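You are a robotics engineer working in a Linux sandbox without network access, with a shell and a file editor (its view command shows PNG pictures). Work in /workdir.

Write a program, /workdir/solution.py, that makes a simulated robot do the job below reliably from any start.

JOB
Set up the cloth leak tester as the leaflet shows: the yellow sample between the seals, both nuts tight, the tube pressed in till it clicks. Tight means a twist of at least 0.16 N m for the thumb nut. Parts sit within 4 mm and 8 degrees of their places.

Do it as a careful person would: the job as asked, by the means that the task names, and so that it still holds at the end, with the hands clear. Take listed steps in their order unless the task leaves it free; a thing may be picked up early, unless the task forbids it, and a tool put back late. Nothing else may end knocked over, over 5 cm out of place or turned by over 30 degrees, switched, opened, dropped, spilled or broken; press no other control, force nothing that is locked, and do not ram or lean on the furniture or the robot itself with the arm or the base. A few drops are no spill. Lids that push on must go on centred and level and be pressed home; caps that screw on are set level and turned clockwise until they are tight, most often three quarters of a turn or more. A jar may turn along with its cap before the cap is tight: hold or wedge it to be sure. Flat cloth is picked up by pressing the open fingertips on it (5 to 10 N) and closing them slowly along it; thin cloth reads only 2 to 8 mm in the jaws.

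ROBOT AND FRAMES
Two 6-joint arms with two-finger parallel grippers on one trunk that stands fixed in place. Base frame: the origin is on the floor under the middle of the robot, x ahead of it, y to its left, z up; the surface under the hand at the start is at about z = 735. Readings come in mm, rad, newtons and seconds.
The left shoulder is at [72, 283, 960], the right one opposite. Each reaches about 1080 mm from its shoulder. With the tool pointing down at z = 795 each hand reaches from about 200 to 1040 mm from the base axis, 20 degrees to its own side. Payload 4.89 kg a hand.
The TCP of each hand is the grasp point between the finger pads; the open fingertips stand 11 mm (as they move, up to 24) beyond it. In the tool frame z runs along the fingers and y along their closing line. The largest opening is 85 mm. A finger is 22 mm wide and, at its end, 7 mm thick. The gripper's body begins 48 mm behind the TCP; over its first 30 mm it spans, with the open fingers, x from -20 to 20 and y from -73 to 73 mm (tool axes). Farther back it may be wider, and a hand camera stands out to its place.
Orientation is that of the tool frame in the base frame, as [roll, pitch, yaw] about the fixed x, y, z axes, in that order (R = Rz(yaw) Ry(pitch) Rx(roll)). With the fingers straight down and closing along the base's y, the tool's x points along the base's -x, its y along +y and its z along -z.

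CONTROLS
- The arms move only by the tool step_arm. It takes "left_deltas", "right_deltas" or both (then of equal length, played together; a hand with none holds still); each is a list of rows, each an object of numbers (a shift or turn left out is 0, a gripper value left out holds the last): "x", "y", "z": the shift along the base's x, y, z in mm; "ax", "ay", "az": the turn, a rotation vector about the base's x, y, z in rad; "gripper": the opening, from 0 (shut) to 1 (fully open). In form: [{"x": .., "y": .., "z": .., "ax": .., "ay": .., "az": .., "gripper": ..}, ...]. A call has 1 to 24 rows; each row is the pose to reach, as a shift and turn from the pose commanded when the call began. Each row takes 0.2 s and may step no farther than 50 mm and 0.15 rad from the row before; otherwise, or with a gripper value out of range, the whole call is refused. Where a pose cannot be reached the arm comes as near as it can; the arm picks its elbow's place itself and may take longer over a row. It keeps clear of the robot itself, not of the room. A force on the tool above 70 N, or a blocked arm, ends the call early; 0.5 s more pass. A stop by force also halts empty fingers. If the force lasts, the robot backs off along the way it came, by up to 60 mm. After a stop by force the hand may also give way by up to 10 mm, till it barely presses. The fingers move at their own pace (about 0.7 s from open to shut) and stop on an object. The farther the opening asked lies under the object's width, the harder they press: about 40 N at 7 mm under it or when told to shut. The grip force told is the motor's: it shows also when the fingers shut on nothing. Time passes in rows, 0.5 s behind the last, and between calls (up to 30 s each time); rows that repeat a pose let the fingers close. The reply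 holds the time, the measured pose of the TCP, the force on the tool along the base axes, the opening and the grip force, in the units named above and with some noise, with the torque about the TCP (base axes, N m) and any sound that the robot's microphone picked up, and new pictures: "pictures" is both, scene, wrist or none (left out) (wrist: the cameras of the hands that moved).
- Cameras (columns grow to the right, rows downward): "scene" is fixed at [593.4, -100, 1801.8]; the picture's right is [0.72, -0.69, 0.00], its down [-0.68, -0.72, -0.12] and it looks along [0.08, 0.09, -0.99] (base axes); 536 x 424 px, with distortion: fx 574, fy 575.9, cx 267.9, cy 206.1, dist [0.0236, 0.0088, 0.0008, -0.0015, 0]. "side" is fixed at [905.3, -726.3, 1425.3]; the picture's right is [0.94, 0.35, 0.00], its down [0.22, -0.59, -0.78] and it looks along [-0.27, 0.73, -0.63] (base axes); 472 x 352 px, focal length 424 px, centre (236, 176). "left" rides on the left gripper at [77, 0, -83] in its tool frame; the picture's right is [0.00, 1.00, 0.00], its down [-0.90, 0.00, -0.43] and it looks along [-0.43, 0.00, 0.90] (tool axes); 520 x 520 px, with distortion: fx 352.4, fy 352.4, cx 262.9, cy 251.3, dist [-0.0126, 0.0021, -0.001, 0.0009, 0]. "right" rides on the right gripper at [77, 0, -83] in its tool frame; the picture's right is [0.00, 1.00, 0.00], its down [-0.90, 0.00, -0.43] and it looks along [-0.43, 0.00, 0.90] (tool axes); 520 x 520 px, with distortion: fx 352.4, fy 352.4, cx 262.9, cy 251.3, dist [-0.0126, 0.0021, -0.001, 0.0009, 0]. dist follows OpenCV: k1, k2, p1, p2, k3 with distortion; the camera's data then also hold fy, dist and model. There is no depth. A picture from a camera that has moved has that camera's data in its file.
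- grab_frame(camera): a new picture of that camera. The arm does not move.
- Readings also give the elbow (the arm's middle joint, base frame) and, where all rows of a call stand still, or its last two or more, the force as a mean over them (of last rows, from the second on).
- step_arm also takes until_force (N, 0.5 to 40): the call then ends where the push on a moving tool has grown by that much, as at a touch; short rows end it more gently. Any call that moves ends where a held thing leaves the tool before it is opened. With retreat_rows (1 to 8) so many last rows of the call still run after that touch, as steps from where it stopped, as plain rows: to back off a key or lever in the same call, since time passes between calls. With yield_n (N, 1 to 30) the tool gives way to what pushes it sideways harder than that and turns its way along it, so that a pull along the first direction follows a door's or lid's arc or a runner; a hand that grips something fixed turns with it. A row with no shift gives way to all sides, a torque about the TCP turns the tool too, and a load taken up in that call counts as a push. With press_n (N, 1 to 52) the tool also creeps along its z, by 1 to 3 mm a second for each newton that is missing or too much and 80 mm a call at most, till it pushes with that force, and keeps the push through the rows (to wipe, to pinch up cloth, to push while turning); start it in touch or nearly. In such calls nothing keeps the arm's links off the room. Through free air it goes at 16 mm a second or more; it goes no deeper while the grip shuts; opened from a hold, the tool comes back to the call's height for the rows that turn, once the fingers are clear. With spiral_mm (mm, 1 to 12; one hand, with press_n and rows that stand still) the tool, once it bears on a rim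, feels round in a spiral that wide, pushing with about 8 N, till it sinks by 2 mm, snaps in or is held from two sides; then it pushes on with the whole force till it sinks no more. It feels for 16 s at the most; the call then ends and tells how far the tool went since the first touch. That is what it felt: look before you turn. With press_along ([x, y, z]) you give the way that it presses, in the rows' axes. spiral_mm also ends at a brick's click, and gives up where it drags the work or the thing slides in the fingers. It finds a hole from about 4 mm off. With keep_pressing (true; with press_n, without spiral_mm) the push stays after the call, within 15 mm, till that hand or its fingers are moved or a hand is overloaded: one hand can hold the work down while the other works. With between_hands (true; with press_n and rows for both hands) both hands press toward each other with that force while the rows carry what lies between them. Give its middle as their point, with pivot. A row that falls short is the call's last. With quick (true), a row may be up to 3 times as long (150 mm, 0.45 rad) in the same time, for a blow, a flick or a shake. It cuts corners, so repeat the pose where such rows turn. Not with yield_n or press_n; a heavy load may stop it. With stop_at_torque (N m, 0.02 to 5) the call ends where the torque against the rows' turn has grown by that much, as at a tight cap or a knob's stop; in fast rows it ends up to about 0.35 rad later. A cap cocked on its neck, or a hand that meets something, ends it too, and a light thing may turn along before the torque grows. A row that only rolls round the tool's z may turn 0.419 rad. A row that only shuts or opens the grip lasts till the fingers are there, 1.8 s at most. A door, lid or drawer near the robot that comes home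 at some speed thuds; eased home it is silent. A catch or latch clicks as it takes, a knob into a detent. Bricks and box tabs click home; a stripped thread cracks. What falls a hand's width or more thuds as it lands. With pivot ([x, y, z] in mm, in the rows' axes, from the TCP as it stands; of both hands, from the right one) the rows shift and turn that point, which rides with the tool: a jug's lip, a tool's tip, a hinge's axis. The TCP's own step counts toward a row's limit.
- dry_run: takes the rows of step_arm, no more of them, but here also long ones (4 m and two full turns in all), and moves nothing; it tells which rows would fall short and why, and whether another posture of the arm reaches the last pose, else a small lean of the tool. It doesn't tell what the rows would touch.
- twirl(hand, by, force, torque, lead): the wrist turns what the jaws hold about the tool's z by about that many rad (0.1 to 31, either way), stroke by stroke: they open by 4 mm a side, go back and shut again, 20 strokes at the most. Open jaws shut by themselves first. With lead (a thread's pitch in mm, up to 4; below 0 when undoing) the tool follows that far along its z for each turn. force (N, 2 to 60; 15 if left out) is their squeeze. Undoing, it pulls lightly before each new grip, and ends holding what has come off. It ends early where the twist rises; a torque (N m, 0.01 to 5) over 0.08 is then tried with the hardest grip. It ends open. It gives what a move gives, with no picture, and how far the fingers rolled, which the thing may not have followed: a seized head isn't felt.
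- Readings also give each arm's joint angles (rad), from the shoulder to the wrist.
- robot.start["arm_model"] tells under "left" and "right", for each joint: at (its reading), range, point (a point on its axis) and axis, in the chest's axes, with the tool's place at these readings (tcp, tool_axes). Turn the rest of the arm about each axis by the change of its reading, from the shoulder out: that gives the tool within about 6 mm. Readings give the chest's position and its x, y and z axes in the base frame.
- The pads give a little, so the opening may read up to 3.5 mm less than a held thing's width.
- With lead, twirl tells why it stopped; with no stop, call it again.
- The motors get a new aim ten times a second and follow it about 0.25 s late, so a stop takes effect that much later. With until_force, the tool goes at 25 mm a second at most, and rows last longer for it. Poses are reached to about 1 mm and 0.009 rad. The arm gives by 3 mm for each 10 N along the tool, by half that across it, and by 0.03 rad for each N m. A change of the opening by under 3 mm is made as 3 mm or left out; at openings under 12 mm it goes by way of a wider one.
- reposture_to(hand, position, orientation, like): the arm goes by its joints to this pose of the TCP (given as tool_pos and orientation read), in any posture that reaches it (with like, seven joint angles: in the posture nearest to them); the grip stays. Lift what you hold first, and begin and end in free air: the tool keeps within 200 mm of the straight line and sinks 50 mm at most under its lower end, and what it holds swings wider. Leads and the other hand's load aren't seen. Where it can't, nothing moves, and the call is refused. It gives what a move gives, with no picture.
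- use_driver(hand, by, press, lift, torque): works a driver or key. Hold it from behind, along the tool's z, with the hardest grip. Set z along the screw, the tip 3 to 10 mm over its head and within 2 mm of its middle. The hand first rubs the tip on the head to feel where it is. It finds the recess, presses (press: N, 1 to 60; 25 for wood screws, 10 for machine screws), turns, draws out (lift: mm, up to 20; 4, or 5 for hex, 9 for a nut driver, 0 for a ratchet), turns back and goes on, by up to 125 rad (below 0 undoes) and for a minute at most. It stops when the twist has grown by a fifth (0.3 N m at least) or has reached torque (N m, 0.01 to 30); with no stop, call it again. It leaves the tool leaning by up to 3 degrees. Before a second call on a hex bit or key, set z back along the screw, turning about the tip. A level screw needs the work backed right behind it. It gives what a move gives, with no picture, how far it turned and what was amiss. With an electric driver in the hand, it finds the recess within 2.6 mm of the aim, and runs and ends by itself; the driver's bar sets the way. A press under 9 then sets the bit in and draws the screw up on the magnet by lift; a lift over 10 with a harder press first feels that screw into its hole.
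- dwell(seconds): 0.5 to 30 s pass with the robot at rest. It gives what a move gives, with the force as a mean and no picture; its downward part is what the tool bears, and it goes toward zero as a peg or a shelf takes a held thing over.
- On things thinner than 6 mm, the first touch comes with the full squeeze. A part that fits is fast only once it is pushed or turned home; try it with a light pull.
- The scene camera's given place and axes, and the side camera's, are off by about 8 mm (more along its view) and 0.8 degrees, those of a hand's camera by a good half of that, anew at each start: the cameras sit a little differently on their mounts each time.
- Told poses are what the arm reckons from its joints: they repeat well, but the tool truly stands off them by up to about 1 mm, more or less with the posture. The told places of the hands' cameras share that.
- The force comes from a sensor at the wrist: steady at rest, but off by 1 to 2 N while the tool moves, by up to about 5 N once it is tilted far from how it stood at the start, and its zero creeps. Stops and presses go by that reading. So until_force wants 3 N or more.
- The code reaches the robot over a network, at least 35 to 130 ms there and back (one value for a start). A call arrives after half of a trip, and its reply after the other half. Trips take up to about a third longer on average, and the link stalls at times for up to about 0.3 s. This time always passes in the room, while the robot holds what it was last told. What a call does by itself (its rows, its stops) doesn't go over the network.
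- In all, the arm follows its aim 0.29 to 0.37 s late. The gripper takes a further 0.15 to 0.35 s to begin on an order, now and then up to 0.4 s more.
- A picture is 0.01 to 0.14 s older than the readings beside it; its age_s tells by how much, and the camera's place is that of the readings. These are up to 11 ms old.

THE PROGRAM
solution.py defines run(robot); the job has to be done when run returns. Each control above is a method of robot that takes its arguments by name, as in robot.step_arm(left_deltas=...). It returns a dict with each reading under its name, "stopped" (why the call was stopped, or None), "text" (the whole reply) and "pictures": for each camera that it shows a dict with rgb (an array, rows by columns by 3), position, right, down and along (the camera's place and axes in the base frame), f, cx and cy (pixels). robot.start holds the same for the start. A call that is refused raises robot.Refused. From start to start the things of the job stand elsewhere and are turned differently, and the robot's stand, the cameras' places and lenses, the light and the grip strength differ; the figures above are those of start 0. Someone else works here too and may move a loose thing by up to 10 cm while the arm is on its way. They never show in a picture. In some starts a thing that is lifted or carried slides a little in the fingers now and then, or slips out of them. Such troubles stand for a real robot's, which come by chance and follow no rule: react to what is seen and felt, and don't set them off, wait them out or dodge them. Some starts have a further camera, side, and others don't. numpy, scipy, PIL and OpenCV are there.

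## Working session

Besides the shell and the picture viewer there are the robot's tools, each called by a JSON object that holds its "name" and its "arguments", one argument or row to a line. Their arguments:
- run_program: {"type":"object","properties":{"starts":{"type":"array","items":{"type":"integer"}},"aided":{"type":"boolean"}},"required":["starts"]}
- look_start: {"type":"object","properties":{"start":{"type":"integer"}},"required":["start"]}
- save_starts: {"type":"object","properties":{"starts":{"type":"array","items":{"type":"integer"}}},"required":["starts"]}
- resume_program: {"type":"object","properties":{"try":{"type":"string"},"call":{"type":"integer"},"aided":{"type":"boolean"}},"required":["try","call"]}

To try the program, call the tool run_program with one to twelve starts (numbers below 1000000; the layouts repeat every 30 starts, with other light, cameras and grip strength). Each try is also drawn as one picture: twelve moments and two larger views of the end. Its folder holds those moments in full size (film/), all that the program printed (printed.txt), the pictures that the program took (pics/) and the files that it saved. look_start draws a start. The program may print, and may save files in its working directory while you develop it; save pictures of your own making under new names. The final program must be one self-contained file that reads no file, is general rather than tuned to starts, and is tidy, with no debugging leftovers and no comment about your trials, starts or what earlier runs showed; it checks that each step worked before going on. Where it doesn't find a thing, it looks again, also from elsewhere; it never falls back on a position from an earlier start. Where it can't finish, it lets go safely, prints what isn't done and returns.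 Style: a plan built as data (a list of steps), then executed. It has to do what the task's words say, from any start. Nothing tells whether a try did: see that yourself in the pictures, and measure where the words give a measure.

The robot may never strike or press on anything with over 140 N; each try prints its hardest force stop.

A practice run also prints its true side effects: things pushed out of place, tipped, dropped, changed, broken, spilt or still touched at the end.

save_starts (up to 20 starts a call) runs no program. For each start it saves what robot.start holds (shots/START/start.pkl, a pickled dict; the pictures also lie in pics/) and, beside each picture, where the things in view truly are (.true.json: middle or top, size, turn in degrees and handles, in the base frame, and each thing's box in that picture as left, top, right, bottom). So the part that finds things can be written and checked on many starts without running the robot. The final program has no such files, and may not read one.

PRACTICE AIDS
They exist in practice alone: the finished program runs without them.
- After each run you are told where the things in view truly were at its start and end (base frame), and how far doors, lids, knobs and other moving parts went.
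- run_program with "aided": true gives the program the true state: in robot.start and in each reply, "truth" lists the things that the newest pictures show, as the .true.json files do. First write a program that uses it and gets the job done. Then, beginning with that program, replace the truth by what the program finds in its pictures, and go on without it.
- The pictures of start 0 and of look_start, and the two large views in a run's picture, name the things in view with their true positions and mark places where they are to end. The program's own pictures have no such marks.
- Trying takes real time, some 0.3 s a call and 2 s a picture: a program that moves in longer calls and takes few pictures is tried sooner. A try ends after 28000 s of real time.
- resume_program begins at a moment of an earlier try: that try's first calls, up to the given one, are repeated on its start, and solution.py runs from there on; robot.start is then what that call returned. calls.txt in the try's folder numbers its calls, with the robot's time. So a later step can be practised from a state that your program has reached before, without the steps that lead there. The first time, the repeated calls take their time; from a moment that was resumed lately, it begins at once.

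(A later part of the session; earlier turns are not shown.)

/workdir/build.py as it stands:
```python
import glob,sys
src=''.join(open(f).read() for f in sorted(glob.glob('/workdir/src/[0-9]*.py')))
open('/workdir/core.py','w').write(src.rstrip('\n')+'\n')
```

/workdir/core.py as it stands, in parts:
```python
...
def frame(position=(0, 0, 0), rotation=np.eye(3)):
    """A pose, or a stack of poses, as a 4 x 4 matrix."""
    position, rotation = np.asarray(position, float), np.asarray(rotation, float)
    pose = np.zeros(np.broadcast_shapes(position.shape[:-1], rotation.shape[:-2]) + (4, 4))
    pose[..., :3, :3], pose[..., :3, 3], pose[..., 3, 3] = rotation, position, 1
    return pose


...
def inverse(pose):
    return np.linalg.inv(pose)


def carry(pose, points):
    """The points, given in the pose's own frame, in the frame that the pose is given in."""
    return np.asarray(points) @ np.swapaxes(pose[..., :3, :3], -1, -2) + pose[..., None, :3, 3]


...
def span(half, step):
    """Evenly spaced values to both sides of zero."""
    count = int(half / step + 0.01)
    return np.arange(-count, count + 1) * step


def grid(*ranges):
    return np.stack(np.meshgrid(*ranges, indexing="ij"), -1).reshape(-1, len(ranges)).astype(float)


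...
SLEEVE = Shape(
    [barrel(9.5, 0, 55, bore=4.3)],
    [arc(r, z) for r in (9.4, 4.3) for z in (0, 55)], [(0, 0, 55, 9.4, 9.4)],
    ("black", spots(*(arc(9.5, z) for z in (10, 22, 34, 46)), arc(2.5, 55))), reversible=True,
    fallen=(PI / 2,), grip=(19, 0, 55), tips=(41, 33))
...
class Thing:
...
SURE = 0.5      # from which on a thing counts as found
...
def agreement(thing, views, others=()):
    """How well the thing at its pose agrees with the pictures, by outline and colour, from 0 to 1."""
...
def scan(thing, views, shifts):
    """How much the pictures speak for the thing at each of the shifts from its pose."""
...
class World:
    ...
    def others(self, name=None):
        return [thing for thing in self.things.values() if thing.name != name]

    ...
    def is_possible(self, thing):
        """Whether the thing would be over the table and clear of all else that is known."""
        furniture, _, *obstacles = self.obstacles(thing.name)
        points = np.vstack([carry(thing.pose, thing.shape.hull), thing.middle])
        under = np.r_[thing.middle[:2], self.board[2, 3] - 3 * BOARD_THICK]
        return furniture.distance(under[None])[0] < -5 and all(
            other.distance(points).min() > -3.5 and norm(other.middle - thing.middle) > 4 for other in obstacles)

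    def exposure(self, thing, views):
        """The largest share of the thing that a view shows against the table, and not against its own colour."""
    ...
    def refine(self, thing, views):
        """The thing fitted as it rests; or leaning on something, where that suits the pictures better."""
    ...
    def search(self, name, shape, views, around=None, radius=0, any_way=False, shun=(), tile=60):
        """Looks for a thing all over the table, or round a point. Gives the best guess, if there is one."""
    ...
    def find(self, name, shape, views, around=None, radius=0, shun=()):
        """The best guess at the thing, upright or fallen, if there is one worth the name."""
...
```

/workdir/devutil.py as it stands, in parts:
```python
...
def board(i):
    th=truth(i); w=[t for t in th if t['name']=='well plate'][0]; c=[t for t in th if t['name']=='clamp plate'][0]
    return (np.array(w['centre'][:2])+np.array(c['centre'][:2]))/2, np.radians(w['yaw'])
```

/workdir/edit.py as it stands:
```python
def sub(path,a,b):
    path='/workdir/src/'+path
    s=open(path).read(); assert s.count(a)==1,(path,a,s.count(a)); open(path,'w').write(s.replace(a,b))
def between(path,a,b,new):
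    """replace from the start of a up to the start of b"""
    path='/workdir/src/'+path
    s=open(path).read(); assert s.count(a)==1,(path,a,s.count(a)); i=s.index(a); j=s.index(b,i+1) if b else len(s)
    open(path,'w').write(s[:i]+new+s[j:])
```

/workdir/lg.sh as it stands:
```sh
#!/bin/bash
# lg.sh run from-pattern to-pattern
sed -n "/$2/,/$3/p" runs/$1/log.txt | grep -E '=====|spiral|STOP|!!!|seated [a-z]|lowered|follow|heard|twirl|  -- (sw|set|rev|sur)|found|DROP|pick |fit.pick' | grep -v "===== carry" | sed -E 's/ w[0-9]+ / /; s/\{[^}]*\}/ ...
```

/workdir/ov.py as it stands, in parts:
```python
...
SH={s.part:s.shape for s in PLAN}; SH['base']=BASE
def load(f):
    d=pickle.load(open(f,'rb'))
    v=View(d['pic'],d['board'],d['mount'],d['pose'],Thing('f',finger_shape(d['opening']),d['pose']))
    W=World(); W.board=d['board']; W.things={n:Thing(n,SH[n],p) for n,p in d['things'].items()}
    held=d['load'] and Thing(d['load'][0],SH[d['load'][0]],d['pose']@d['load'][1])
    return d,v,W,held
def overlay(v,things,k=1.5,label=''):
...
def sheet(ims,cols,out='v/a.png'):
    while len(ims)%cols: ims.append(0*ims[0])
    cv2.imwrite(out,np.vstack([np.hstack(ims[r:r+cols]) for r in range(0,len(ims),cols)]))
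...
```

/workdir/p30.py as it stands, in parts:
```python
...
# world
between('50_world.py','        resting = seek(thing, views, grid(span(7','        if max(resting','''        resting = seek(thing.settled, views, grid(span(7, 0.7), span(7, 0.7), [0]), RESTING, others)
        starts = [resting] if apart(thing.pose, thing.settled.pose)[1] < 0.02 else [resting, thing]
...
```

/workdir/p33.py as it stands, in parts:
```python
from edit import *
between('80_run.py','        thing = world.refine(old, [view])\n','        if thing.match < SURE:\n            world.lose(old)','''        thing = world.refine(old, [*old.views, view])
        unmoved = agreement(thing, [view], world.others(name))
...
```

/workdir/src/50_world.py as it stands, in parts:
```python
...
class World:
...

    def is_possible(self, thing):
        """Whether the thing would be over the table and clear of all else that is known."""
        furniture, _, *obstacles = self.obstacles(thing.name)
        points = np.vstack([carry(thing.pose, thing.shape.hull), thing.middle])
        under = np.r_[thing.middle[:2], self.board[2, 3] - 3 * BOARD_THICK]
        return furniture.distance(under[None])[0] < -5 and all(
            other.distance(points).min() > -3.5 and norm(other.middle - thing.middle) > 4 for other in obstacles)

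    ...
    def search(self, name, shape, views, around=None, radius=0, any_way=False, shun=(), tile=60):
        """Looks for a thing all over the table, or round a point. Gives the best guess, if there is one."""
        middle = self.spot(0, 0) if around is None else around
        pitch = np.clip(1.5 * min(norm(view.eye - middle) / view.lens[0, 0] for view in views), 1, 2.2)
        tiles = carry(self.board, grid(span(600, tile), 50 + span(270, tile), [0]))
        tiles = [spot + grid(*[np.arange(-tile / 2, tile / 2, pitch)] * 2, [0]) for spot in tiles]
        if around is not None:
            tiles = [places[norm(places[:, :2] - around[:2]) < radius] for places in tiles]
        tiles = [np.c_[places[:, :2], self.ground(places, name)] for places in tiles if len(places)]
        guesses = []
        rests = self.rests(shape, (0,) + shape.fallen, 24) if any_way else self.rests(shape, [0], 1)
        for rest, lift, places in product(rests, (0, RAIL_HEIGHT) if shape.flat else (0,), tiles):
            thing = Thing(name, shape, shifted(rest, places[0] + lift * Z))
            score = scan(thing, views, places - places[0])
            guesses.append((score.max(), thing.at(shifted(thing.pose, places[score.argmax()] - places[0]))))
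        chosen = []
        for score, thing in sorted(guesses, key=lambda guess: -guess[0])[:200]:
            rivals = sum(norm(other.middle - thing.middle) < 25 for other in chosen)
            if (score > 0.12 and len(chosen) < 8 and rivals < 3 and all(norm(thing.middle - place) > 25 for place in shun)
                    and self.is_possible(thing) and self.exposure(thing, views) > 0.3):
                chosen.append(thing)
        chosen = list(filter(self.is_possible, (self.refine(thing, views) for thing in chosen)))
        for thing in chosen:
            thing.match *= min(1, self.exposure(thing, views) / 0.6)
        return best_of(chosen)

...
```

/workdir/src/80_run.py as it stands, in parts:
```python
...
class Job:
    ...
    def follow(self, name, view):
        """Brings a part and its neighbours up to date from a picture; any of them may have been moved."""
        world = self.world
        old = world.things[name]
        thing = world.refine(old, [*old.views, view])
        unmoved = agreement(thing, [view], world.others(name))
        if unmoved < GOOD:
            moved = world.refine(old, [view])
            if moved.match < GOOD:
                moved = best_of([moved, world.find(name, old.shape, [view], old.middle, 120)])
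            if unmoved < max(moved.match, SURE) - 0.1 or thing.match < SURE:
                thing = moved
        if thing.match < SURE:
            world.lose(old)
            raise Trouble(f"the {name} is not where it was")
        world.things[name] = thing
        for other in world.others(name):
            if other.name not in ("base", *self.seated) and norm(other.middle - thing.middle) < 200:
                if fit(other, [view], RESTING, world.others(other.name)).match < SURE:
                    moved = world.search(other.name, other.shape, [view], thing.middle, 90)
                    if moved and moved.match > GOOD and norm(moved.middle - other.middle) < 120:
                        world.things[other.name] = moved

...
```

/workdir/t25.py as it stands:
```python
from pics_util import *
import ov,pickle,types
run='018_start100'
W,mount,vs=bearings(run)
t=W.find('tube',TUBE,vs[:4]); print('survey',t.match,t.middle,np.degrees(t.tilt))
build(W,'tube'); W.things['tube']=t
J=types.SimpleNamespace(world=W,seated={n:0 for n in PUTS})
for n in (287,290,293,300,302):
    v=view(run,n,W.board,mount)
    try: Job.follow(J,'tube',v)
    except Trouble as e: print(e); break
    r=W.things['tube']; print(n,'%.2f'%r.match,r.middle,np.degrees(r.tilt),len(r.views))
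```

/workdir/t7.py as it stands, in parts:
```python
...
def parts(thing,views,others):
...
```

```bash
cd /workdir && cat > p34.py <<'EOF'
from edit import *
sub('80_run.py','if unmoved < max(moved.match, SURE) - 0.1 or thing.match < SURE:','if unmoved < max(moved.match - 0.2, SURE - 0.08) or thing.match < SURE:')
EOF
python3 p34.py && python3 build.py; export OMP_NUM_THREADS=1; python3 t25.py; cat t7.py ov.py; grep -n "DROP sleeve 1" -A14 runs/017_start63/log.txt | cut -c1-110; ls runs/017_start63/v0[3-9]*.pkl | xargs -n1 basename | tr '\n' ' '
```

```text
survey 0.6205990914529349 [ 973.04 -187.4   820.41] 0.2778513968216432
287 0.61 [ 973.04 -187.31  820.29] 0.12602855869194443 5
290 0.66 [ 973.21 -187.4   820.46] 0.025040639136832594 6
293 0.65 [ 973.14 -187.43  820.49] 0.041321481094436306 7
300 0.63 [ 973.04 -187.47  820.49] 0.1219562780082304 8
302 0.62 [ 973.04 -187.49  820.42] 0.15112144554493906 9
import sys,glob
from ov import *
np.set_printoptions(suppress=True,precision=2,linewidth=200)
def parts(thing,views,others):
    hits,tints,clears,tones=[],[],[],[]
    for view in views:
        points, across, off, clear = view.edges(thing, others, 2)
        if len(points):
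            grain = sample(view.grain, (view.project(points) + off[:, None] * across)[None])[0]
            aligned = np.where(grain[:, 2] < 0.5, 1, (unit(grain[:, :2]) * doubled(across)).sum(1))
            hits.append(np.minimum(1.5 * clear, 1) * np.exp(-(off / 1.5) ** 2) * np.clip(2 * aligned - 0.7, 0, 1)); clears.append(clear)
        points = view.paint(thing)
        pixels = view.project(points[view.shows(points, others)])
        if len(pixels):
            tints.append(sample(view.colour(thing.shape.paint[0]), pixels[None])[0]); tones.append(sample(view.tones,pixels[None])[0])
    c=np.concatenate
    if not hits or not tints: return None
    return 'hit %.2f clear %.2f n %d tint %.2f'%(c(hits).mean(),c(clears).mean(),len(c(hits)),c(tints).mean()),np.percentile(c(tones),[15,50,85],axis=0).T.ravel()
if __name__=='__main__':
  for run,calls in (('013_start1',(9,11,251,255,260,269,275,277,279,282)),('013_start4',(7,9,206,210,215,217,223))):
    last=load(f'runs/{run}/'+{'013_start1':'v251.pkl','013_start4':'v206.pkl'}[run])
    for c in calls:
        try: d,v,W,held=load(f'runs/{run}/v{c:03d}.pkl')
        except FileNotFoundError: continue
        if c<30: v.mount=last[1].mount; v.board=last[0]['board']; W=last[2]
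        t=held or W.things['tube']
        t=fit(t,[v],SEATED,W.others('tube'))
        print(run,c,'%.2f'%t.match,*parts(t,[v],W.others('tube')) or ())
"""overlay of the known things on saved looks: ov.py scale cols files (crop with env CROP=x0,y0,x1,y1)"""
import sys,os,pickle
from core import *
SH={s.part:s.shape for s in PLAN}; SH['base']=BASE
def load(f):
    d=pickle.load(open(f,'rb'))
    v=View(d['pic'],d['board'],d['mount'],d['pose'],Thing('f',finger_shape(d['opening']),d['pose']))
    W=World(); W.board=d['board']; W.things={n:Thing(n,SH[n],p) for n,p in d['things'].items()}
    held=d['load'] and Thing(d['load'][0],SH[d['load'][0]],d['pose']@d['load'][1])
    return d,v,W,held
def overlay(v,things,k=1.5,label=''):
    im=cv2.resize(np.clip(v.image[:,:,::-1],0,255).astype(np.uint8),None,fx=k,fy=k,interpolation=cv2.INTER_CUBIC)
    for t in things:
        P,q,_=v.outline(t)
        for p in q[v.shows(P,[o for o in things if o is not t])]: cv2.circle(im,tuple(np.round((p+.5)*k-.5).astype(int)),0,(0,255,0),-1)
    if os.environ.get('CROP'):
        x0,y0,x1,y1=(int(int(a)*k) for a in os.environ['CROP'].split(',')); im=im[y0:y1,x0:x1].copy()
    cv2.putText(im,label,(3,14),0,.5,(0,255,255),1)
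    return im
def sheet(ims,cols,out='v/a.png'):
    while len(ims)%cols: ims.append(0*ims[0])
    cv2.imwrite(out,np.vstack([np.hstack(ims[r:r+cols]) for r in range(0,len(ims),cols)]))
if __name__=='__main__':
    ims=[]
    for f in sys.argv[3:]:
        d,v,W,held=load(f)
        if held: W.things[held.name]=held
        ims.append(overlay(v,list(W.things.values()),float(sys.argv[1]),f[-8:-4]))
    sheet(ims,int(sys.argv[2]))
59:   DROP sleeve 1 at [-127.3 -107.1   77.8]
60-42 t127 w233 13r  g31 d [ 139.2 -100.2   17.9] err [-0.   0.   0.5] z 861.6 F [-0.3  0.4  0.6] w 30.7 0.1  
61-!!! the sleeve 1 slipped out of the fingers; trying again
62-  -- recover
63-43 t129 w234 3r  g43 d [0. 0. 0.] err [-0.1  0.1  0. ] z 861.6 F [-0.2  0.4  0.5] w 42.9 0.2  
64-44 t133 w236 16r   d [  0.   0. 125.] err [-0.4  0.2 -0.4] z 986.2 F [-0.4  0.2  0. ] w 42.9 0.0  
65-===== carry_out put sleeve 1
66-  -- locate put sleeve 1
67-  -- look_closely put sleeve 1
68-45 t136 w238 12r  g85 d [-45.  -38.7   0.1] err [ 0.1 -0.6  0.3] z 986.6 F [-0.5  0.1  0. ] w 85.1 0.1  
69-46 t137 w239 1r {'pictures': 'wrist'}  d [0. 0. 0.] err [ 0.1  0.  -0.1] z 986.5 F [-0.4  0.2 -0.1] w 85.1 
70-47 t142 w242 19r  g85 d [62.3 29.2  6.8] err [ 0.3  0.2 -0.3] z 993.0 F [-1.3 -0.6 -0.5] w 85.1 0.0  
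71-48 t142 w243 1r {'pictures': 'wrist'}  d [0. 0. 0.] err [ 0.  -0.1  0.2] z 993.2 F [-1.2 -0.4 -0.5] w 85.1 
72-49 t147 w246 17r  g85 d [-14.5  14.6   0. ] err [-0.4  0.5  0.3] z 993.5 F [ 0.3  0.1 -0.8] w 85.1 0.1  
73-50 t150 w248 16r  g85 d [-12.   11.4  -0.2] err [ 0.2 -0.1 -0.7] z 992.6 F [-0.3 -0.5 -0.3] w 85.1 0.1  
v034.pkl v036.pkl v038.pkl v041.pkl v046.pkl v048.pkl v051.pkl v053.pkl v055.pkl v057.pkl v059.pkl v061.pkl v064.pkl v066.pkl v069.pkl v072.pkl v074.pkl v076.pkl v078.pkl v080.pkl v082.pkl v084.pkl v086.pkl v088.pkl v090.pkl v092.pkl v095.pkl v097.pkl v099.pkl 
```

```bash
cd /workdir && export OMP_NUM_THREADS=1; cat > t27.py <<'EOF'
from t7 import *
L=[load(f'runs/017_start63/v{c:03d}.pkl') for c in (46,48,51)]
d,_,W,_=L[0]; views=[x[1] for x in L]
print(d['lost'],{n:carry(inverse(W.board),[t.middle])[0].round() for n,t in W.things.items()})
true=Thing('sleeve 1',SLEEVE,W.board@frame((-151.2,-108.3,0)))
print(agreement(true,views,W.others()),scan(true,views,np.zeros((1,3))),W.is_possible(true),W.exposure(true,views),parts(true,views,W.others()))
r=W.refine(true,views); print(r.match,carry(inverse(W.board),[r.middle]))
print(W.find('sleeve 1',SLEEVE,views,d['lost']['sleeve 1'],130))
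sheet([overlay(v,[true],1) for v in views],3)
EOF
python3 t27.py
```

```text
{'sleeve 1': array([657.17, -36.68, 823.94])} {'base': array([ 0., 20., 62.]), 'well plate': array([-230.,   -0.,   23.]), 'clamp plate': array([230.,  -0.,  20.]), 'funnel': array([ 302., -141.,   31.]), 'cup': array([ 0., 20., 40.]), 'tube': array([170., 110.,  75.]), 'sleeve 2': array([-261.,  -63.,   28.]), 'hoop': array([-330.,  105.,   13.]), 'nut 1': array([ 158., -124.,    8.]), 'nut 2': array([ 240., -110.,    8.]), 'seal 1': array([-245.,  104.,   12.]), 'seal 2': array([-160.,  105.,   11.])}
0.9072686386231182 [0.71] True 1.0 ('hit 0.93 clear 0.92 n 280 tint 0.90', array([-0.02,  0.  ,  0.03, -0.02,  0.01,  0.04, -2.23, -0.84, -0.39]))
0.9323224818654824 [[-150.98 -108.12   27.17]]
None
```

View /workdir/v/a.png

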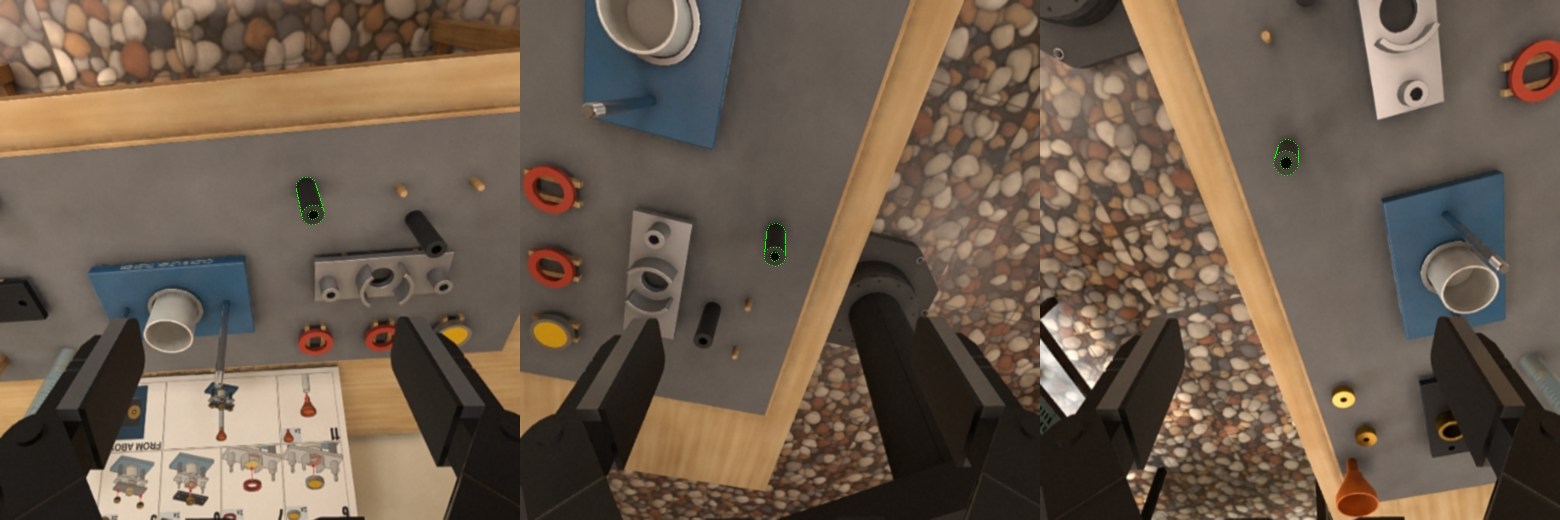

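```bash
cd /workdir && export OMP_NUM_THREADS=1; cat >> t27.py <<'EOF'
import core
old=W.refine
def refine(t,v):
    r=old(t,v); print('  cand',carry(inverse(W.board),[t.middle])[0],'%.0f'%np.degrees(t.tilt),scan(t,v,np.zeros((1,3))),'%.2f'%r.match); return r
W.refine=refine
print(carry(inverse(W.board),[d['lost']['sleeve 1']]))
W.search('sleeve 1',SLEEVE,views,d['lost']['sleeve 1'],130)
for dx in (-3,-2,-1,0,1,2,3): print(scan(true,views,grid([dx],span(3,1),[0])))
EOF
python3 t27.py | tail -18
```

```text
{'sleeve 1': array([657.17, -36.68, 823.94])} {'base': array([ 0., 20., 62.]), 'well plate': array([-230.,   -0.,   23.]), 'clamp plate': array([230.,  -0.,  20.]), 'funnel': array([ 302., -141.,   31.]), 'cup': array([ 0., 20., 40.]), 'tube': array([170., 110.,  75.]), 'sleeve 2': array([-261.,  -63.,   28.]), 'hoop': array([-330.,  105.,   13.]), 'nut 1': array([ 158., -124.,    8.]), 'nut 2': array([ 240., -110.,    8.]), 'seal 1': array([-245.,  104.,   12.]), 'seal 2': array([-160.,  105.,   11.])}
0.9072686386231182 [0.71] True 1.0 ('hit 0.93 clear 0.92 n 280 tint 0.90', array([-0.02,  0.  ,  0.03, -0.02,  0.01,  0.04, -2.23, -0.84, -0.39]))
0.9323224818654824 [[-150.98 -108.12   27.17]]
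None
[[-109.47 -106.28   78.28]]
[0.18 0.16 0.16 0.19 0.23 0.26 0.26]
[0.22 0.25 0.3  0.34 0.34 0.31 0.27]
[0.26 0.37 0.5  0.56 0.51 0.4  0.29]
[0.29 0.46 0.63 0.71 0.63 0.45 0.28]
[0.28 0.44 0.6  0.66 0.58 0.41 0.28]
[0.26 0.35 0.44 0.47 0.42 0.33 0.27]
[0.24 0.27 0.29 0.27 0.25 0.24 0.23]
```

```bash
cd /workdir && cat > p35.py <<'EOF'
from edit import *
sub('50_world.py','''        tiles = carry(self.board, grid(span(600, tile), 50 + span(270, tile), [0]))
        tiles = [spot + grid(*[np.arange(-tile / 2, tile / 2, pitch)] * 2, [0]) for spot in tiles]
''','''        square = grid(*[np.arange(-tile / 2, tile / 2, pitch)] * 2, [0])
        tiles = [carry(self.board, spot + square) for spot in grid(span(600, tile), 80 + span(300, tile), [0])]
''')
EOF
python3 p35.py; python3 build.py; export OMP_NUM_THREADS=1; python3 t27.py | sed -n 4,12p | cut -c1-200; ./lg.sh 017_start66 "DROP seal" "XXXX" 130 | head -40;  ./lg.sh 017_start64 "DROP seal" "XXXX" 130 | head -60
```

```text
Thing(name='sleeve 1', shape=Shape(solids=array([[ 0. ,  0. , 27.5,  9.5,  9.5, 27.5,  9.5,  4.3]]), edges=[array([[ 9.31,  1.28,  0.  , -0.14,  0.99,  0.  ],
       [ 8.62,  3.74,  0.  , -0.4 ,  0.92,  0.  ],
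       [ 7.29,  5.93,  0.  , -0.63,  0.78,  0.  ],
       [ 5.42,  7.68,  0.  , -0.82,  0.58,  0.  ],
       [ 3.15,  8.86,  0.  , -0.94,  0.33,  0.  ],
       [ 0.64,  9.38,  0.  , -1.  ,  0.07,  0.  ],
       [-1.91,  9.2 ,  0.  , -0.98, -0.2 ,  0.  ],
       [-4.32,  8.35,  0.  , -0.89, -0.46,  0.  ],
       [-6.42,  6.87,  0.  , -0.73, -0.68,  0.  ],
 DROP seal 1 at [-79.7 -51.1 123.9]
121 t351 19r g56 err [-0.1 -0.3 -0.2] z 888.5 w 56.3 0.0 heard: thud
!!! the seal 1 slipped out of the fingers
 found 0.05 [10.3 9.9 82.4] tilt 0
 -- survey
 -- survey
 -- survey
!!! the seal 1 is nowhere to be seen
 found 0.04 [10.3 9.9 82.1] tilt 0
 -- survey
 -- survey
 -- survey
!!! the seal 1 is nowhere to be seen
 found 0.05 [10.5 9.9 82.7] tilt 0
 -- survey
 -- survey
 -- survey
!!! the seal 1 is nowhere to be seen
 found 0.05 [10.2 10.1 82.2] tilt 0
 -- survey
 -- survey
 -- survey
!!! the seal 1 is nowhere to be seen
 found 0.05 [10.2 10. 82.1] tilt 0
 -- survey
 -- survey
 -- survey
!!! the seal 1 is nowhere to be seen
 found 0.05 [10.2 9.9 82.4] tilt 0
 -- survey
 -- survey
 -- survey
 found None
!!! the seal 1 is nowhere to be seen
 found 0.04 [10. 10. 82.3] tilt 0
 -- survey
 -- survey
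 -- survey
!!! the seal 1 is nowhere to be seen
 found 0.04 [10.2 9.8 82.3] tilt 0
 DROP seal 1 at [ -0.4 20. 138.2]
!!! the seal 1 slipped out of the fingers
 found 0.78 [-0.6 18. 92.5] tilt 34
 pick right cost 3.7 hand tilt 31 hold tilt 30
 follow seal 1 0.75 [ 0.1 17.9 92.6] tilt 34
 pick right cost 1.5 hand tilt 30 hold tilt 10
 follow seal 1 0.81 [-0.4 17.6 92.7] tilt 34
 pick right cost 1.5 hand tilt 30 hold tilt 10
 fit[pick_up] seal 1 0.70 tool deg [-0.1 -0. 0.1]
!!! the fingers did not get the seal 1
 pick right cost 1.5 hand tilt 30 hold tilt 10
 follow seal 1 0.80 [-2.6 13.1 91.3] tilt 33
 pick right cost 3.7 hand tilt 53 hold tilt 20
 follow seal 1 0.71 [-3.6 13.2 91.8] tilt 33
 pick right cost 2.6 hand tilt 14 hold tilt 20
 follow seal 1 0.76 [-3.1 13.7 91.9] tilt 33
 pick right cost 1.5 hand tilt 23 hold tilt 10
 follow seal 1 0.78 [-2.9 13.6 91.9] tilt 33
 pick right cost 1.5 hand tilt 23 hold tilt 10
 fit[pick_up] seal 1 0.79 tool deg [ 0.1 -0. -0.3]
!!! the seal 1 slipped out of the fingers
 found 0.74 [-2.9 16.2 93. ] tilt 53
!!! there is no way to take the seal 1
 found 0.76 [-2.7 16.1 93.1] tilt 53
!!! there is no way to take the seal 1
 found 0.73 [-2.8 16. 92.7] tilt 53
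!!! there is no way to take the seal 1
 found 0.75 [-3. 16.2 92.8] tilt 53
!!! there is no way to take the seal 1
 found 0.74 [-3. 16.4 92.6] tilt 53
!!! there is no way to take the seal 1
 found 0.75 [-3.1 16.2 92.8] tilt 53
!!! there is no way to take the seal 1
 found 0.55 [-3.9 15.2 90.4] tilt 43
 -- survey
 found 0.78 [-3. 16.3 92.9] tilt 53
!!! there is no way to take the seal 1; leaving it at that
!!! Not done: put the seal 1, put the hoop, put the seal 2, put the clamp plate, put the nut 1, tighten the nut 1, put the nut 2, 
```

```bash
cd /workdir && cat > p36.py <<'EOF'
from edit import *
sub('50_world.py','''    def is_possible(self, thing):
        """Whether the thing would be over the table and clear of all else that is known."""''','''    def is_possible(self, thing, overlap=3.5):
        """Whether the thing would be over the table and clear of all else that is known."""''')
sub('50_world.py','.min() > -3.5 and','.min() > -overlap and')
sub('50_world.py','and self.is_possible(thing) and self.exposure','and self.is_possible(thing, 12 if shape.flat else 6) and self.exposure')
EOF
python3 p36.py; python3 build.py; export OMP_NUM_THREADS=1; grep -n "DROP seal 1" -A22 runs/017_start66/log.txt | grep pictures | cut -c1-30; cat > t28.py <<'EOF'
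from t7 import *
import time
def test(run,calls,name,radius=130,around=None):
    L=[load(f'runs/{run}/v{c:03d}.pkl') for c in calls]
    d,_,W,_=L[0]; views=[x[1] for x in L]; t0=time.time()
    t=W.find(name,SH[name],views,d['lost'][name] if radius else None,radius)
    print(run,calls,t and ('%.2f'%t.match,carry(inverse(W.board),[t.middle])[0],'%.0f'%np.degrees(t.tilt)),'%.0fs'%(time.time()-t0))
    return t,views,W
if __name__=='__main__':
    t,views,W=test(sys.argv[1],[int(c) for c in sys.argv[3].split(',')],sys.argv[2],float(sys.argv[4]))
    sheet([overlay(v,[t] if t else [],1) for v in views],3)
EOF
ls runs/017_start66/v1[2-5]*.pkl | xargs -n1 basename | tr '\n' ' '
```

```text
194-125 t362 w456 1r {'picture
196-127 t367 w460 1r {'picture
199-130 t377 w466 1r {'picture
204-132 t383 w471 1r {'picture
206-134 t387 w474 1r {'picture
v120.pkl v125.pkl v127.pkl v130.pkl v132.pkl v134.pkl v136.pkl v138.pkl v140.pkl v142.pkl v144.pkl v146.pkl v148.pkl v150.pkl v152.pkl v154.pkl v156.pkl v158.pkl 
```

```bash
cd /workdir && export OMP_NUM_THREADS=1; python3 t28.py 017_start66 "seal 1" 132,134,136,138 0; python3 t28.py 017_start66 "seal 1" 125,127,130 130
```

```text
017_start66 [132, 134, 136, 138] ('0.87', array([-83.14, -46.01,  12.58]), '26') 3s
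017_start66 [125, 127, 130] ('0.82', array([-82.96, -45.77,  12.33]), '22') 1s
```

View /workdir/v/a.png

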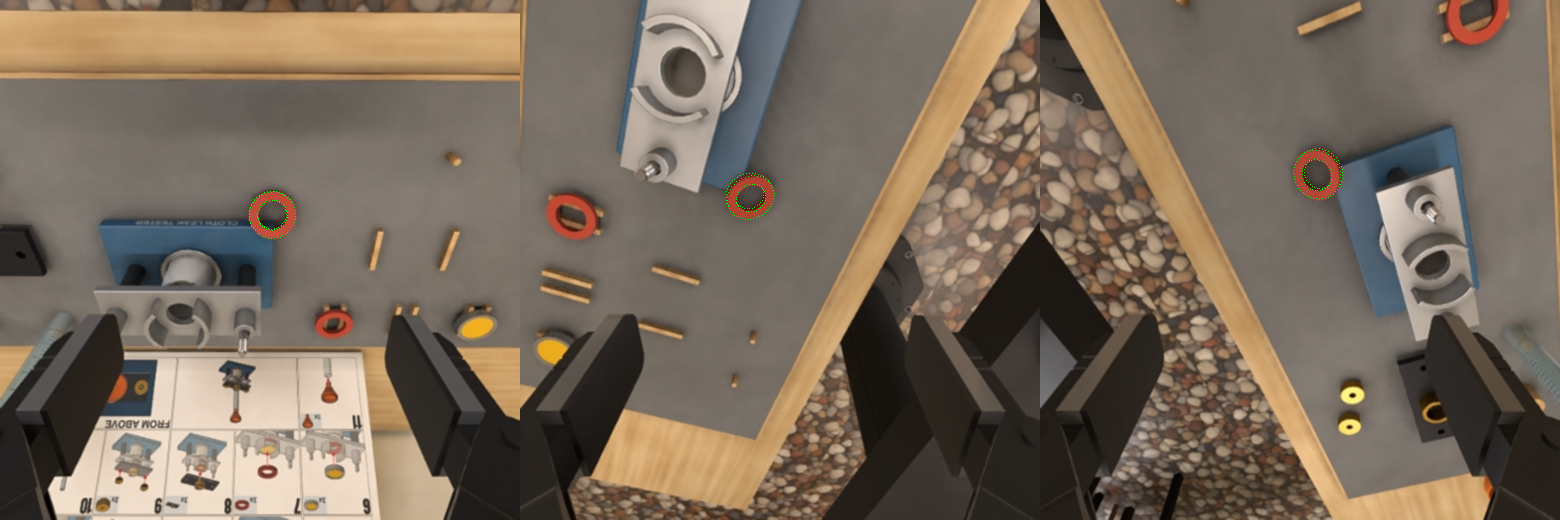

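```bash
cd /workdir && for r in runs/01[3-7]*; do [ -f $r/log.txt ] && awk -v r=$r '/DROP/{d=NR} /slipped out/{ if(NR-d>3){ print r, prev2 " || " prev; f=1} else f=0} /found /{ if(f){print "      ",$0; f=0}} {prev2=substr(prev,1,50); prev=substr($0,1,170)}' $r/log.txt; done | sed -E 's/ w[0-9]+ / /; s/F \[[^]]*\]//; s/ +/ /g' | cut -c1-230; cat runs/018*/printed.txt | cut -c1-100 | head -30
```

```text
runs/015_start48 52 t167 8r d [ 17.1 -41.4 18.1] err [0.6 0 || 53 t168 w462 15r d [89.4 89.8 83.4] err [-89.6 -89.3 -23.6] z 920.7 w 10.0 0.0 STOP row 4: the held thing left the tool 
 found (np.float64(0.93), array([ 694.63, -215.96, 772.44]), 'tilt 0')
runs/015_start48 fit[sight_load] well plate 0.66 tool d [-0.09 - || 110 t330 14r d [ 26.5 -178.7 9.1] err [ 1.1 -0.2 3.9] z 815.2 w 47.2 0.0 STOP row 13: the held thing left the tool 
 found (np.float64(0.87), array([ 674.55, -166.47, 759.32]), 'tilt 0')
runs/015_start48 242 t723 6r d [-24.8 13.5 18.5] err [ 0. || 243 t724 w1318 17r d [90. 90.6 90.7] err [-89.6 -89.9 6.7] z 916.3 w 47.2 0.0 STOP row 6: the held thing left the tool heard: thud
 found (np.float64(0.88), array([ 719. , -273.85, 756.67]), 'tilt 1')
runs/015_start48 571 t2076 6r d [-26.9 16.8 17.8] err [0. || 572 t2078 w4755 18r d [89.9 90. 90.6] err [-89.6 -89.6 10.6] z 917.5 w 47.2 0.0 STOP row 7: the held thing left the tool 
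 found (np.float64(0.88), array([ 725.04, -262.72, 756.79]), 'tilt 0')
runs/015_start48 664 t2444 6r d [-26.3 16.2 17.5] err [ 0 || 665 t2447 w5637 18r d [89.7 89.8 90.9] err [-18.4 -23.5 34.8] z 941.4 w 47.2 0.1 STOP row 13: the held thing left the tool heard: thud
 found (np.float64(0.46), array([ 743.65, -267.21, 772.68]), 'tilt 1')
runs/015_start48 727 t2734 5r d [-23.2 -5.4 1.7] err [-0 || 728 t2736 w6082 15r d [90.2 89.3 90.8] err [-90.3 -89.3 -13.7] z 888.6 w 47.2 0.0 STOP row 5: the held thing left the tool 
 found (np.float64(0.5), array([ 711.64, -279.79, 772.7 ]), 'tilt 2')
runs/015_start55 lowered to [-0.62 0.16 97.92] || 152 t424 1r {'pictures': 'wrist'} d [0. 0. 0.] err [0. 0.1 1.1] z 870.4 w 25.2 0.4 STOP row 1: the held thing left the tool stops so far: 1
 found (np.float64(0.82), array([790.25, 80.63, 842.33]), 'tilt 0')
runs/017_start63 414 t1211 3r g25 d [0. 0. 0.] err [0.1 0.3 || 415 t1212 w1308 4r d [ 0. 0. 32.] err [ 0.1 0.1 -31.9] z 776.0 w 24.8 0.0 STOP row 1: the held thing left the tool 
 found 0.92 [-125.5 18. 2.5] tilt 0
runs/017_start64 161 t457 3r g25 d [0. 0. 0.] err [-5.5 -2.4 || 162 t459 w579 4r d [ 0. 0. 32.] err [ 5.4 2.5 -1.1] z 890.3 w 25.5 0.1 
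 found 0.74 [-2.9 16.2 93. ] tilt 53
the tube is not between the fingers; trying again
the tube does not sit where it should; trying again
the tube is not where it was; trying again
the tube is not where it was; trying again
the tube is not where it was; trying again
the tube is nowhere to be seen; trying again
the tube is nowhere to be seen; trying again
the tube is nowhere to be seen; trying again
the tube is nowhere to be seen; trying again
the tube is nowhere to be seen; leaving it at that
Not done: put the tube, press the tube, put the funnel
```

```bash
cd /workdir && export OMP_NUM_THREADS=1; grep -n "DROP seal 1" -A75 runs/017_start64/log.txt | grep -E "pictures|DROP|found" | cut -c1-40 | tr '\n' ' '; CROP=130,100,390,360 python3 ov.py 1.5 4 $(ls runs/017_start64/v1[3-7]*.pkl | sed -n '1,4p;13,16p')
```

```text
205:   DROP seal 1 at [ -0.4  20.  138.2 215-135 t378 w480 1r {'pictures': 'wrist 217-137 t383 w483 1r {'pictures': 'wrist 220-140 t392 w489 1r {'pictures': 'wrist 222-   found 0.78 [-0.6 18.  92.5] tilt  225-142 t404 w505 1r {'pictures': 'wrist 229-144 t408 w509 1r {'pictures': 'wrist 233-146 t416 w515 1r {'pictures': 'wrist 243-151 t427 w531 1r {'pictures': 'wrist 247-153 t436 w544 1r {'pictures': 'wrist 251-155 t442 w550 1r {'pictures': 'wrist 255-157 t446 w554 1r {'pictures': 'wrist 259-159 t453 w564 1r {'pictures': 'wrist 272-166 t469 w586 1r {'pictures': 'wrist 274-168 t474 w590 1r {'pictures': 'wrist 277-171 t484 w596 1r {'pictures': 'wrist 279-   found 0.74 [-2.9 16.2 93. ] tilt  
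```

View /workdir/v/a.png

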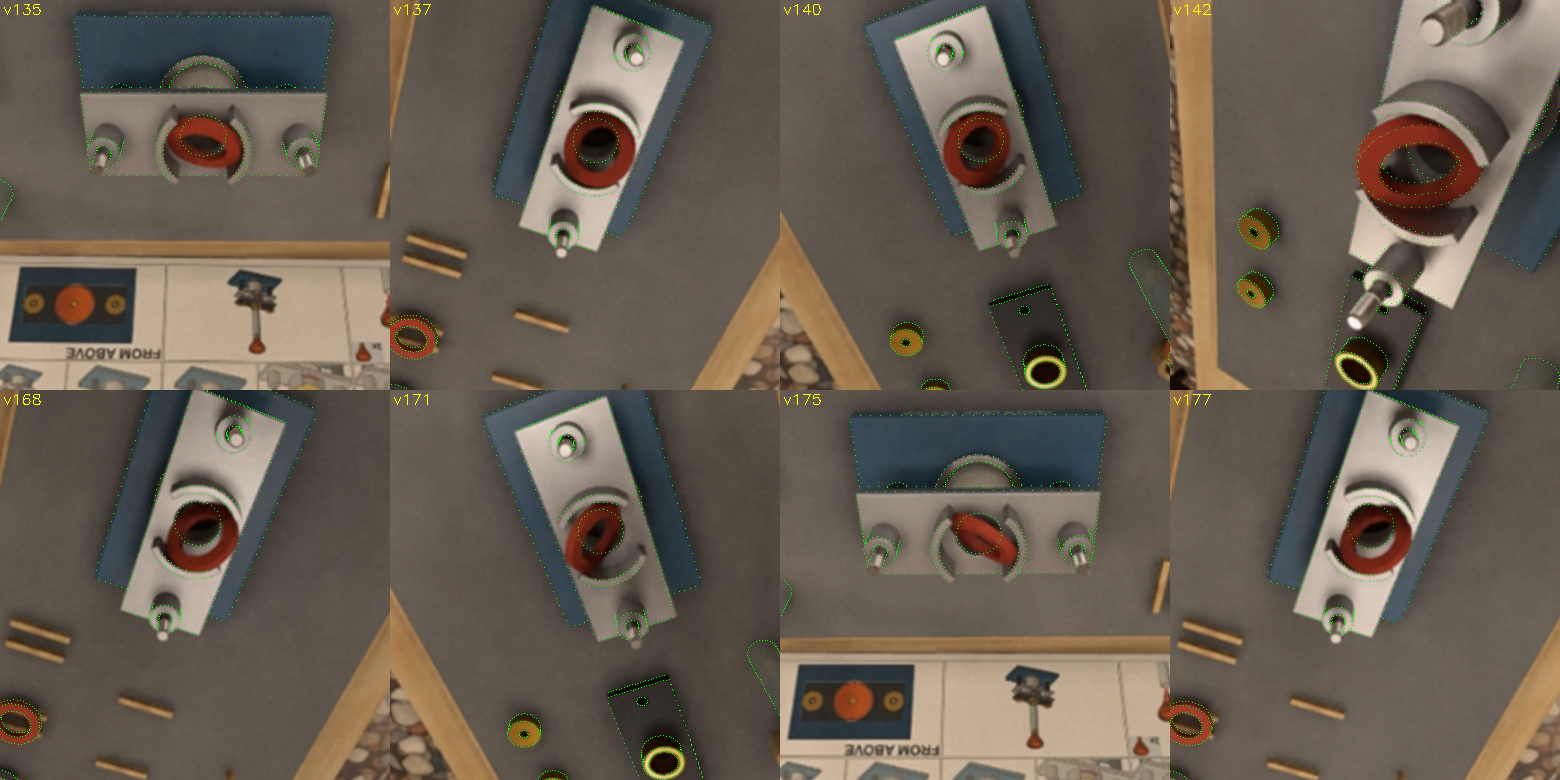

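```bash
cd /workdir && export OMP_NUM_THREADS=1; grep -n -E "swap|calibrat|!!!" runs/017_start63/log.txt | cut -c1-140 | tail -22; grep -n -A22 -- "-- swap" runs/017_start63/log.txt | grep pictures | cut -c1-24 | head -9 | tr '\n' ' '
```

```text
947:  -- swap
964:  -- swap
968:!!! the base does not show well enough to calibrate the camera; trying again
972:  -- swap
989:  -- swap
993:!!! the base does not show well enough to calibrate the camera; trying again
997:  -- swap
1014:  -- swap
1018:!!! the base does not show well enough to calibrate the camera; trying again
1022:  -- swap
1039:  -- swap
1043:!!! the base does not show well enough to calibrate the camera; trying again
1047:  -- swap
1064:  -- swap
1068:!!! the base does not show well enough to calibrate the camera; trying again
1072:  -- swap
1089:  -- swap
1093:!!! the base does not show well enough to calibrate the camera; trying again
1097:  -- swap
1114:  -- swap
1118:!!! the base does not show well enough to calibrate the camera; leaving it at that
1121:!!! Not done: put the tube, press the tube, put the funnel
901-567L t1917 w2401 1r  903-569L t1922 w2406 1r  905-571L t1927 w2411 1r  907-573L t1932 w2415 1r  909-575L t1936 w2418 1r  911-577L t1941 w2423 1r  913-579L t1946 w2428 1r  926-587L t1977 w2456 1r  928-589L t1982 w2460 1r  
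```

```bash
cd /workdir && export OMP_NUM_THREADS=1; sed -n 860,899p runs/017_start63/log.txt | grep -v "pictures" | sed -E 's/ w[0-9]+ / /; s/F \[[^]]*\]//; s/ +/ /g' | cut -c1-120 | tail -22; python3 ov.py 0.75 4 runs/017_start63/v5{67,69,71,73,75,77,79}.pkl
```

```text
 fit[pick_up] tube 0.77 tool d [-0.01 -0.1 0.07] deg [ 0. 0.1 -0. ]
550 t1859 3r g18 d [0. 0. 0.] err [-0.1 0. 0.1] z 896.9 w 24.8 19.9 
551 t1861 4r d [ 0. 0. 32.] err [ 0. -0.1 0. ] z 928.9 w 24.8 19.5 
 fit[sight_load] tube 0.73 tool d [-0.26 -0.07 0.11] deg [ 0.1 -0.2 -0. ]
 DROP tube at [143.8 115.8 124.5]
553 t1864 6r g37 d [-25.2 37.5 17. ] err [0.1 0.1 0.5] z 946.3 w 36.6 0.0 
!!! the tube slipped out of the fingers; trying again
 -- recover
554 t1865 3r g49 d [0. 0. 0.] err [ 0. -0.1 -0.2] z 946.1 w 48.8 0.0 
555 t1868 12r d [ 0. 0. 83.3] err [ 0. 0. -0.4] z 1029.0 w 48.8 0.0 
===== carry_out put tube
 -- locate put tube
 -- look_closely put tube
556 t1871 8r g85 d [-53.7 -49.7 -48.7] err [0.2 0. 0.1] z 980.4 w 84.7 0.0 
558 t1876 21r g85 d [-15.3 78.2 -1.2] err [ 0.6 0.1 -0.4] z 979.3 w 84.7 0.1 
560 t1881 15r g85 d [-13.1 16.3 -8.9] err [-0.9 0.1 -0. ] z 970.6 w 84.7 0.0 
561 t1885 15r g85 d [-11.3 13.9 -7.4] err [ 0.4 -0.4 -0.2] z 963.0 w 84.7 0.1 
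 found 0.75 [ 83.4 134.4 12.1] tilt 90
 -- swap
563 t1901 23r g85 d [-544.6 -289.8 194.7] err [-0.3 0.6 0.6] z 1158.1 w 84.7 0.2 
564 t1906 22r g85 d [-208.5 -514.1 241.4] err [ 0.7 -0.2 -0.8] z 1398.7 w 84.7 0.2 
565L t1911 21r g85 d [ 194.9 -537.8 -242.2] err [-0.2 -0.1 -0.4] z 1157.1 w 85.1 0.1 
```

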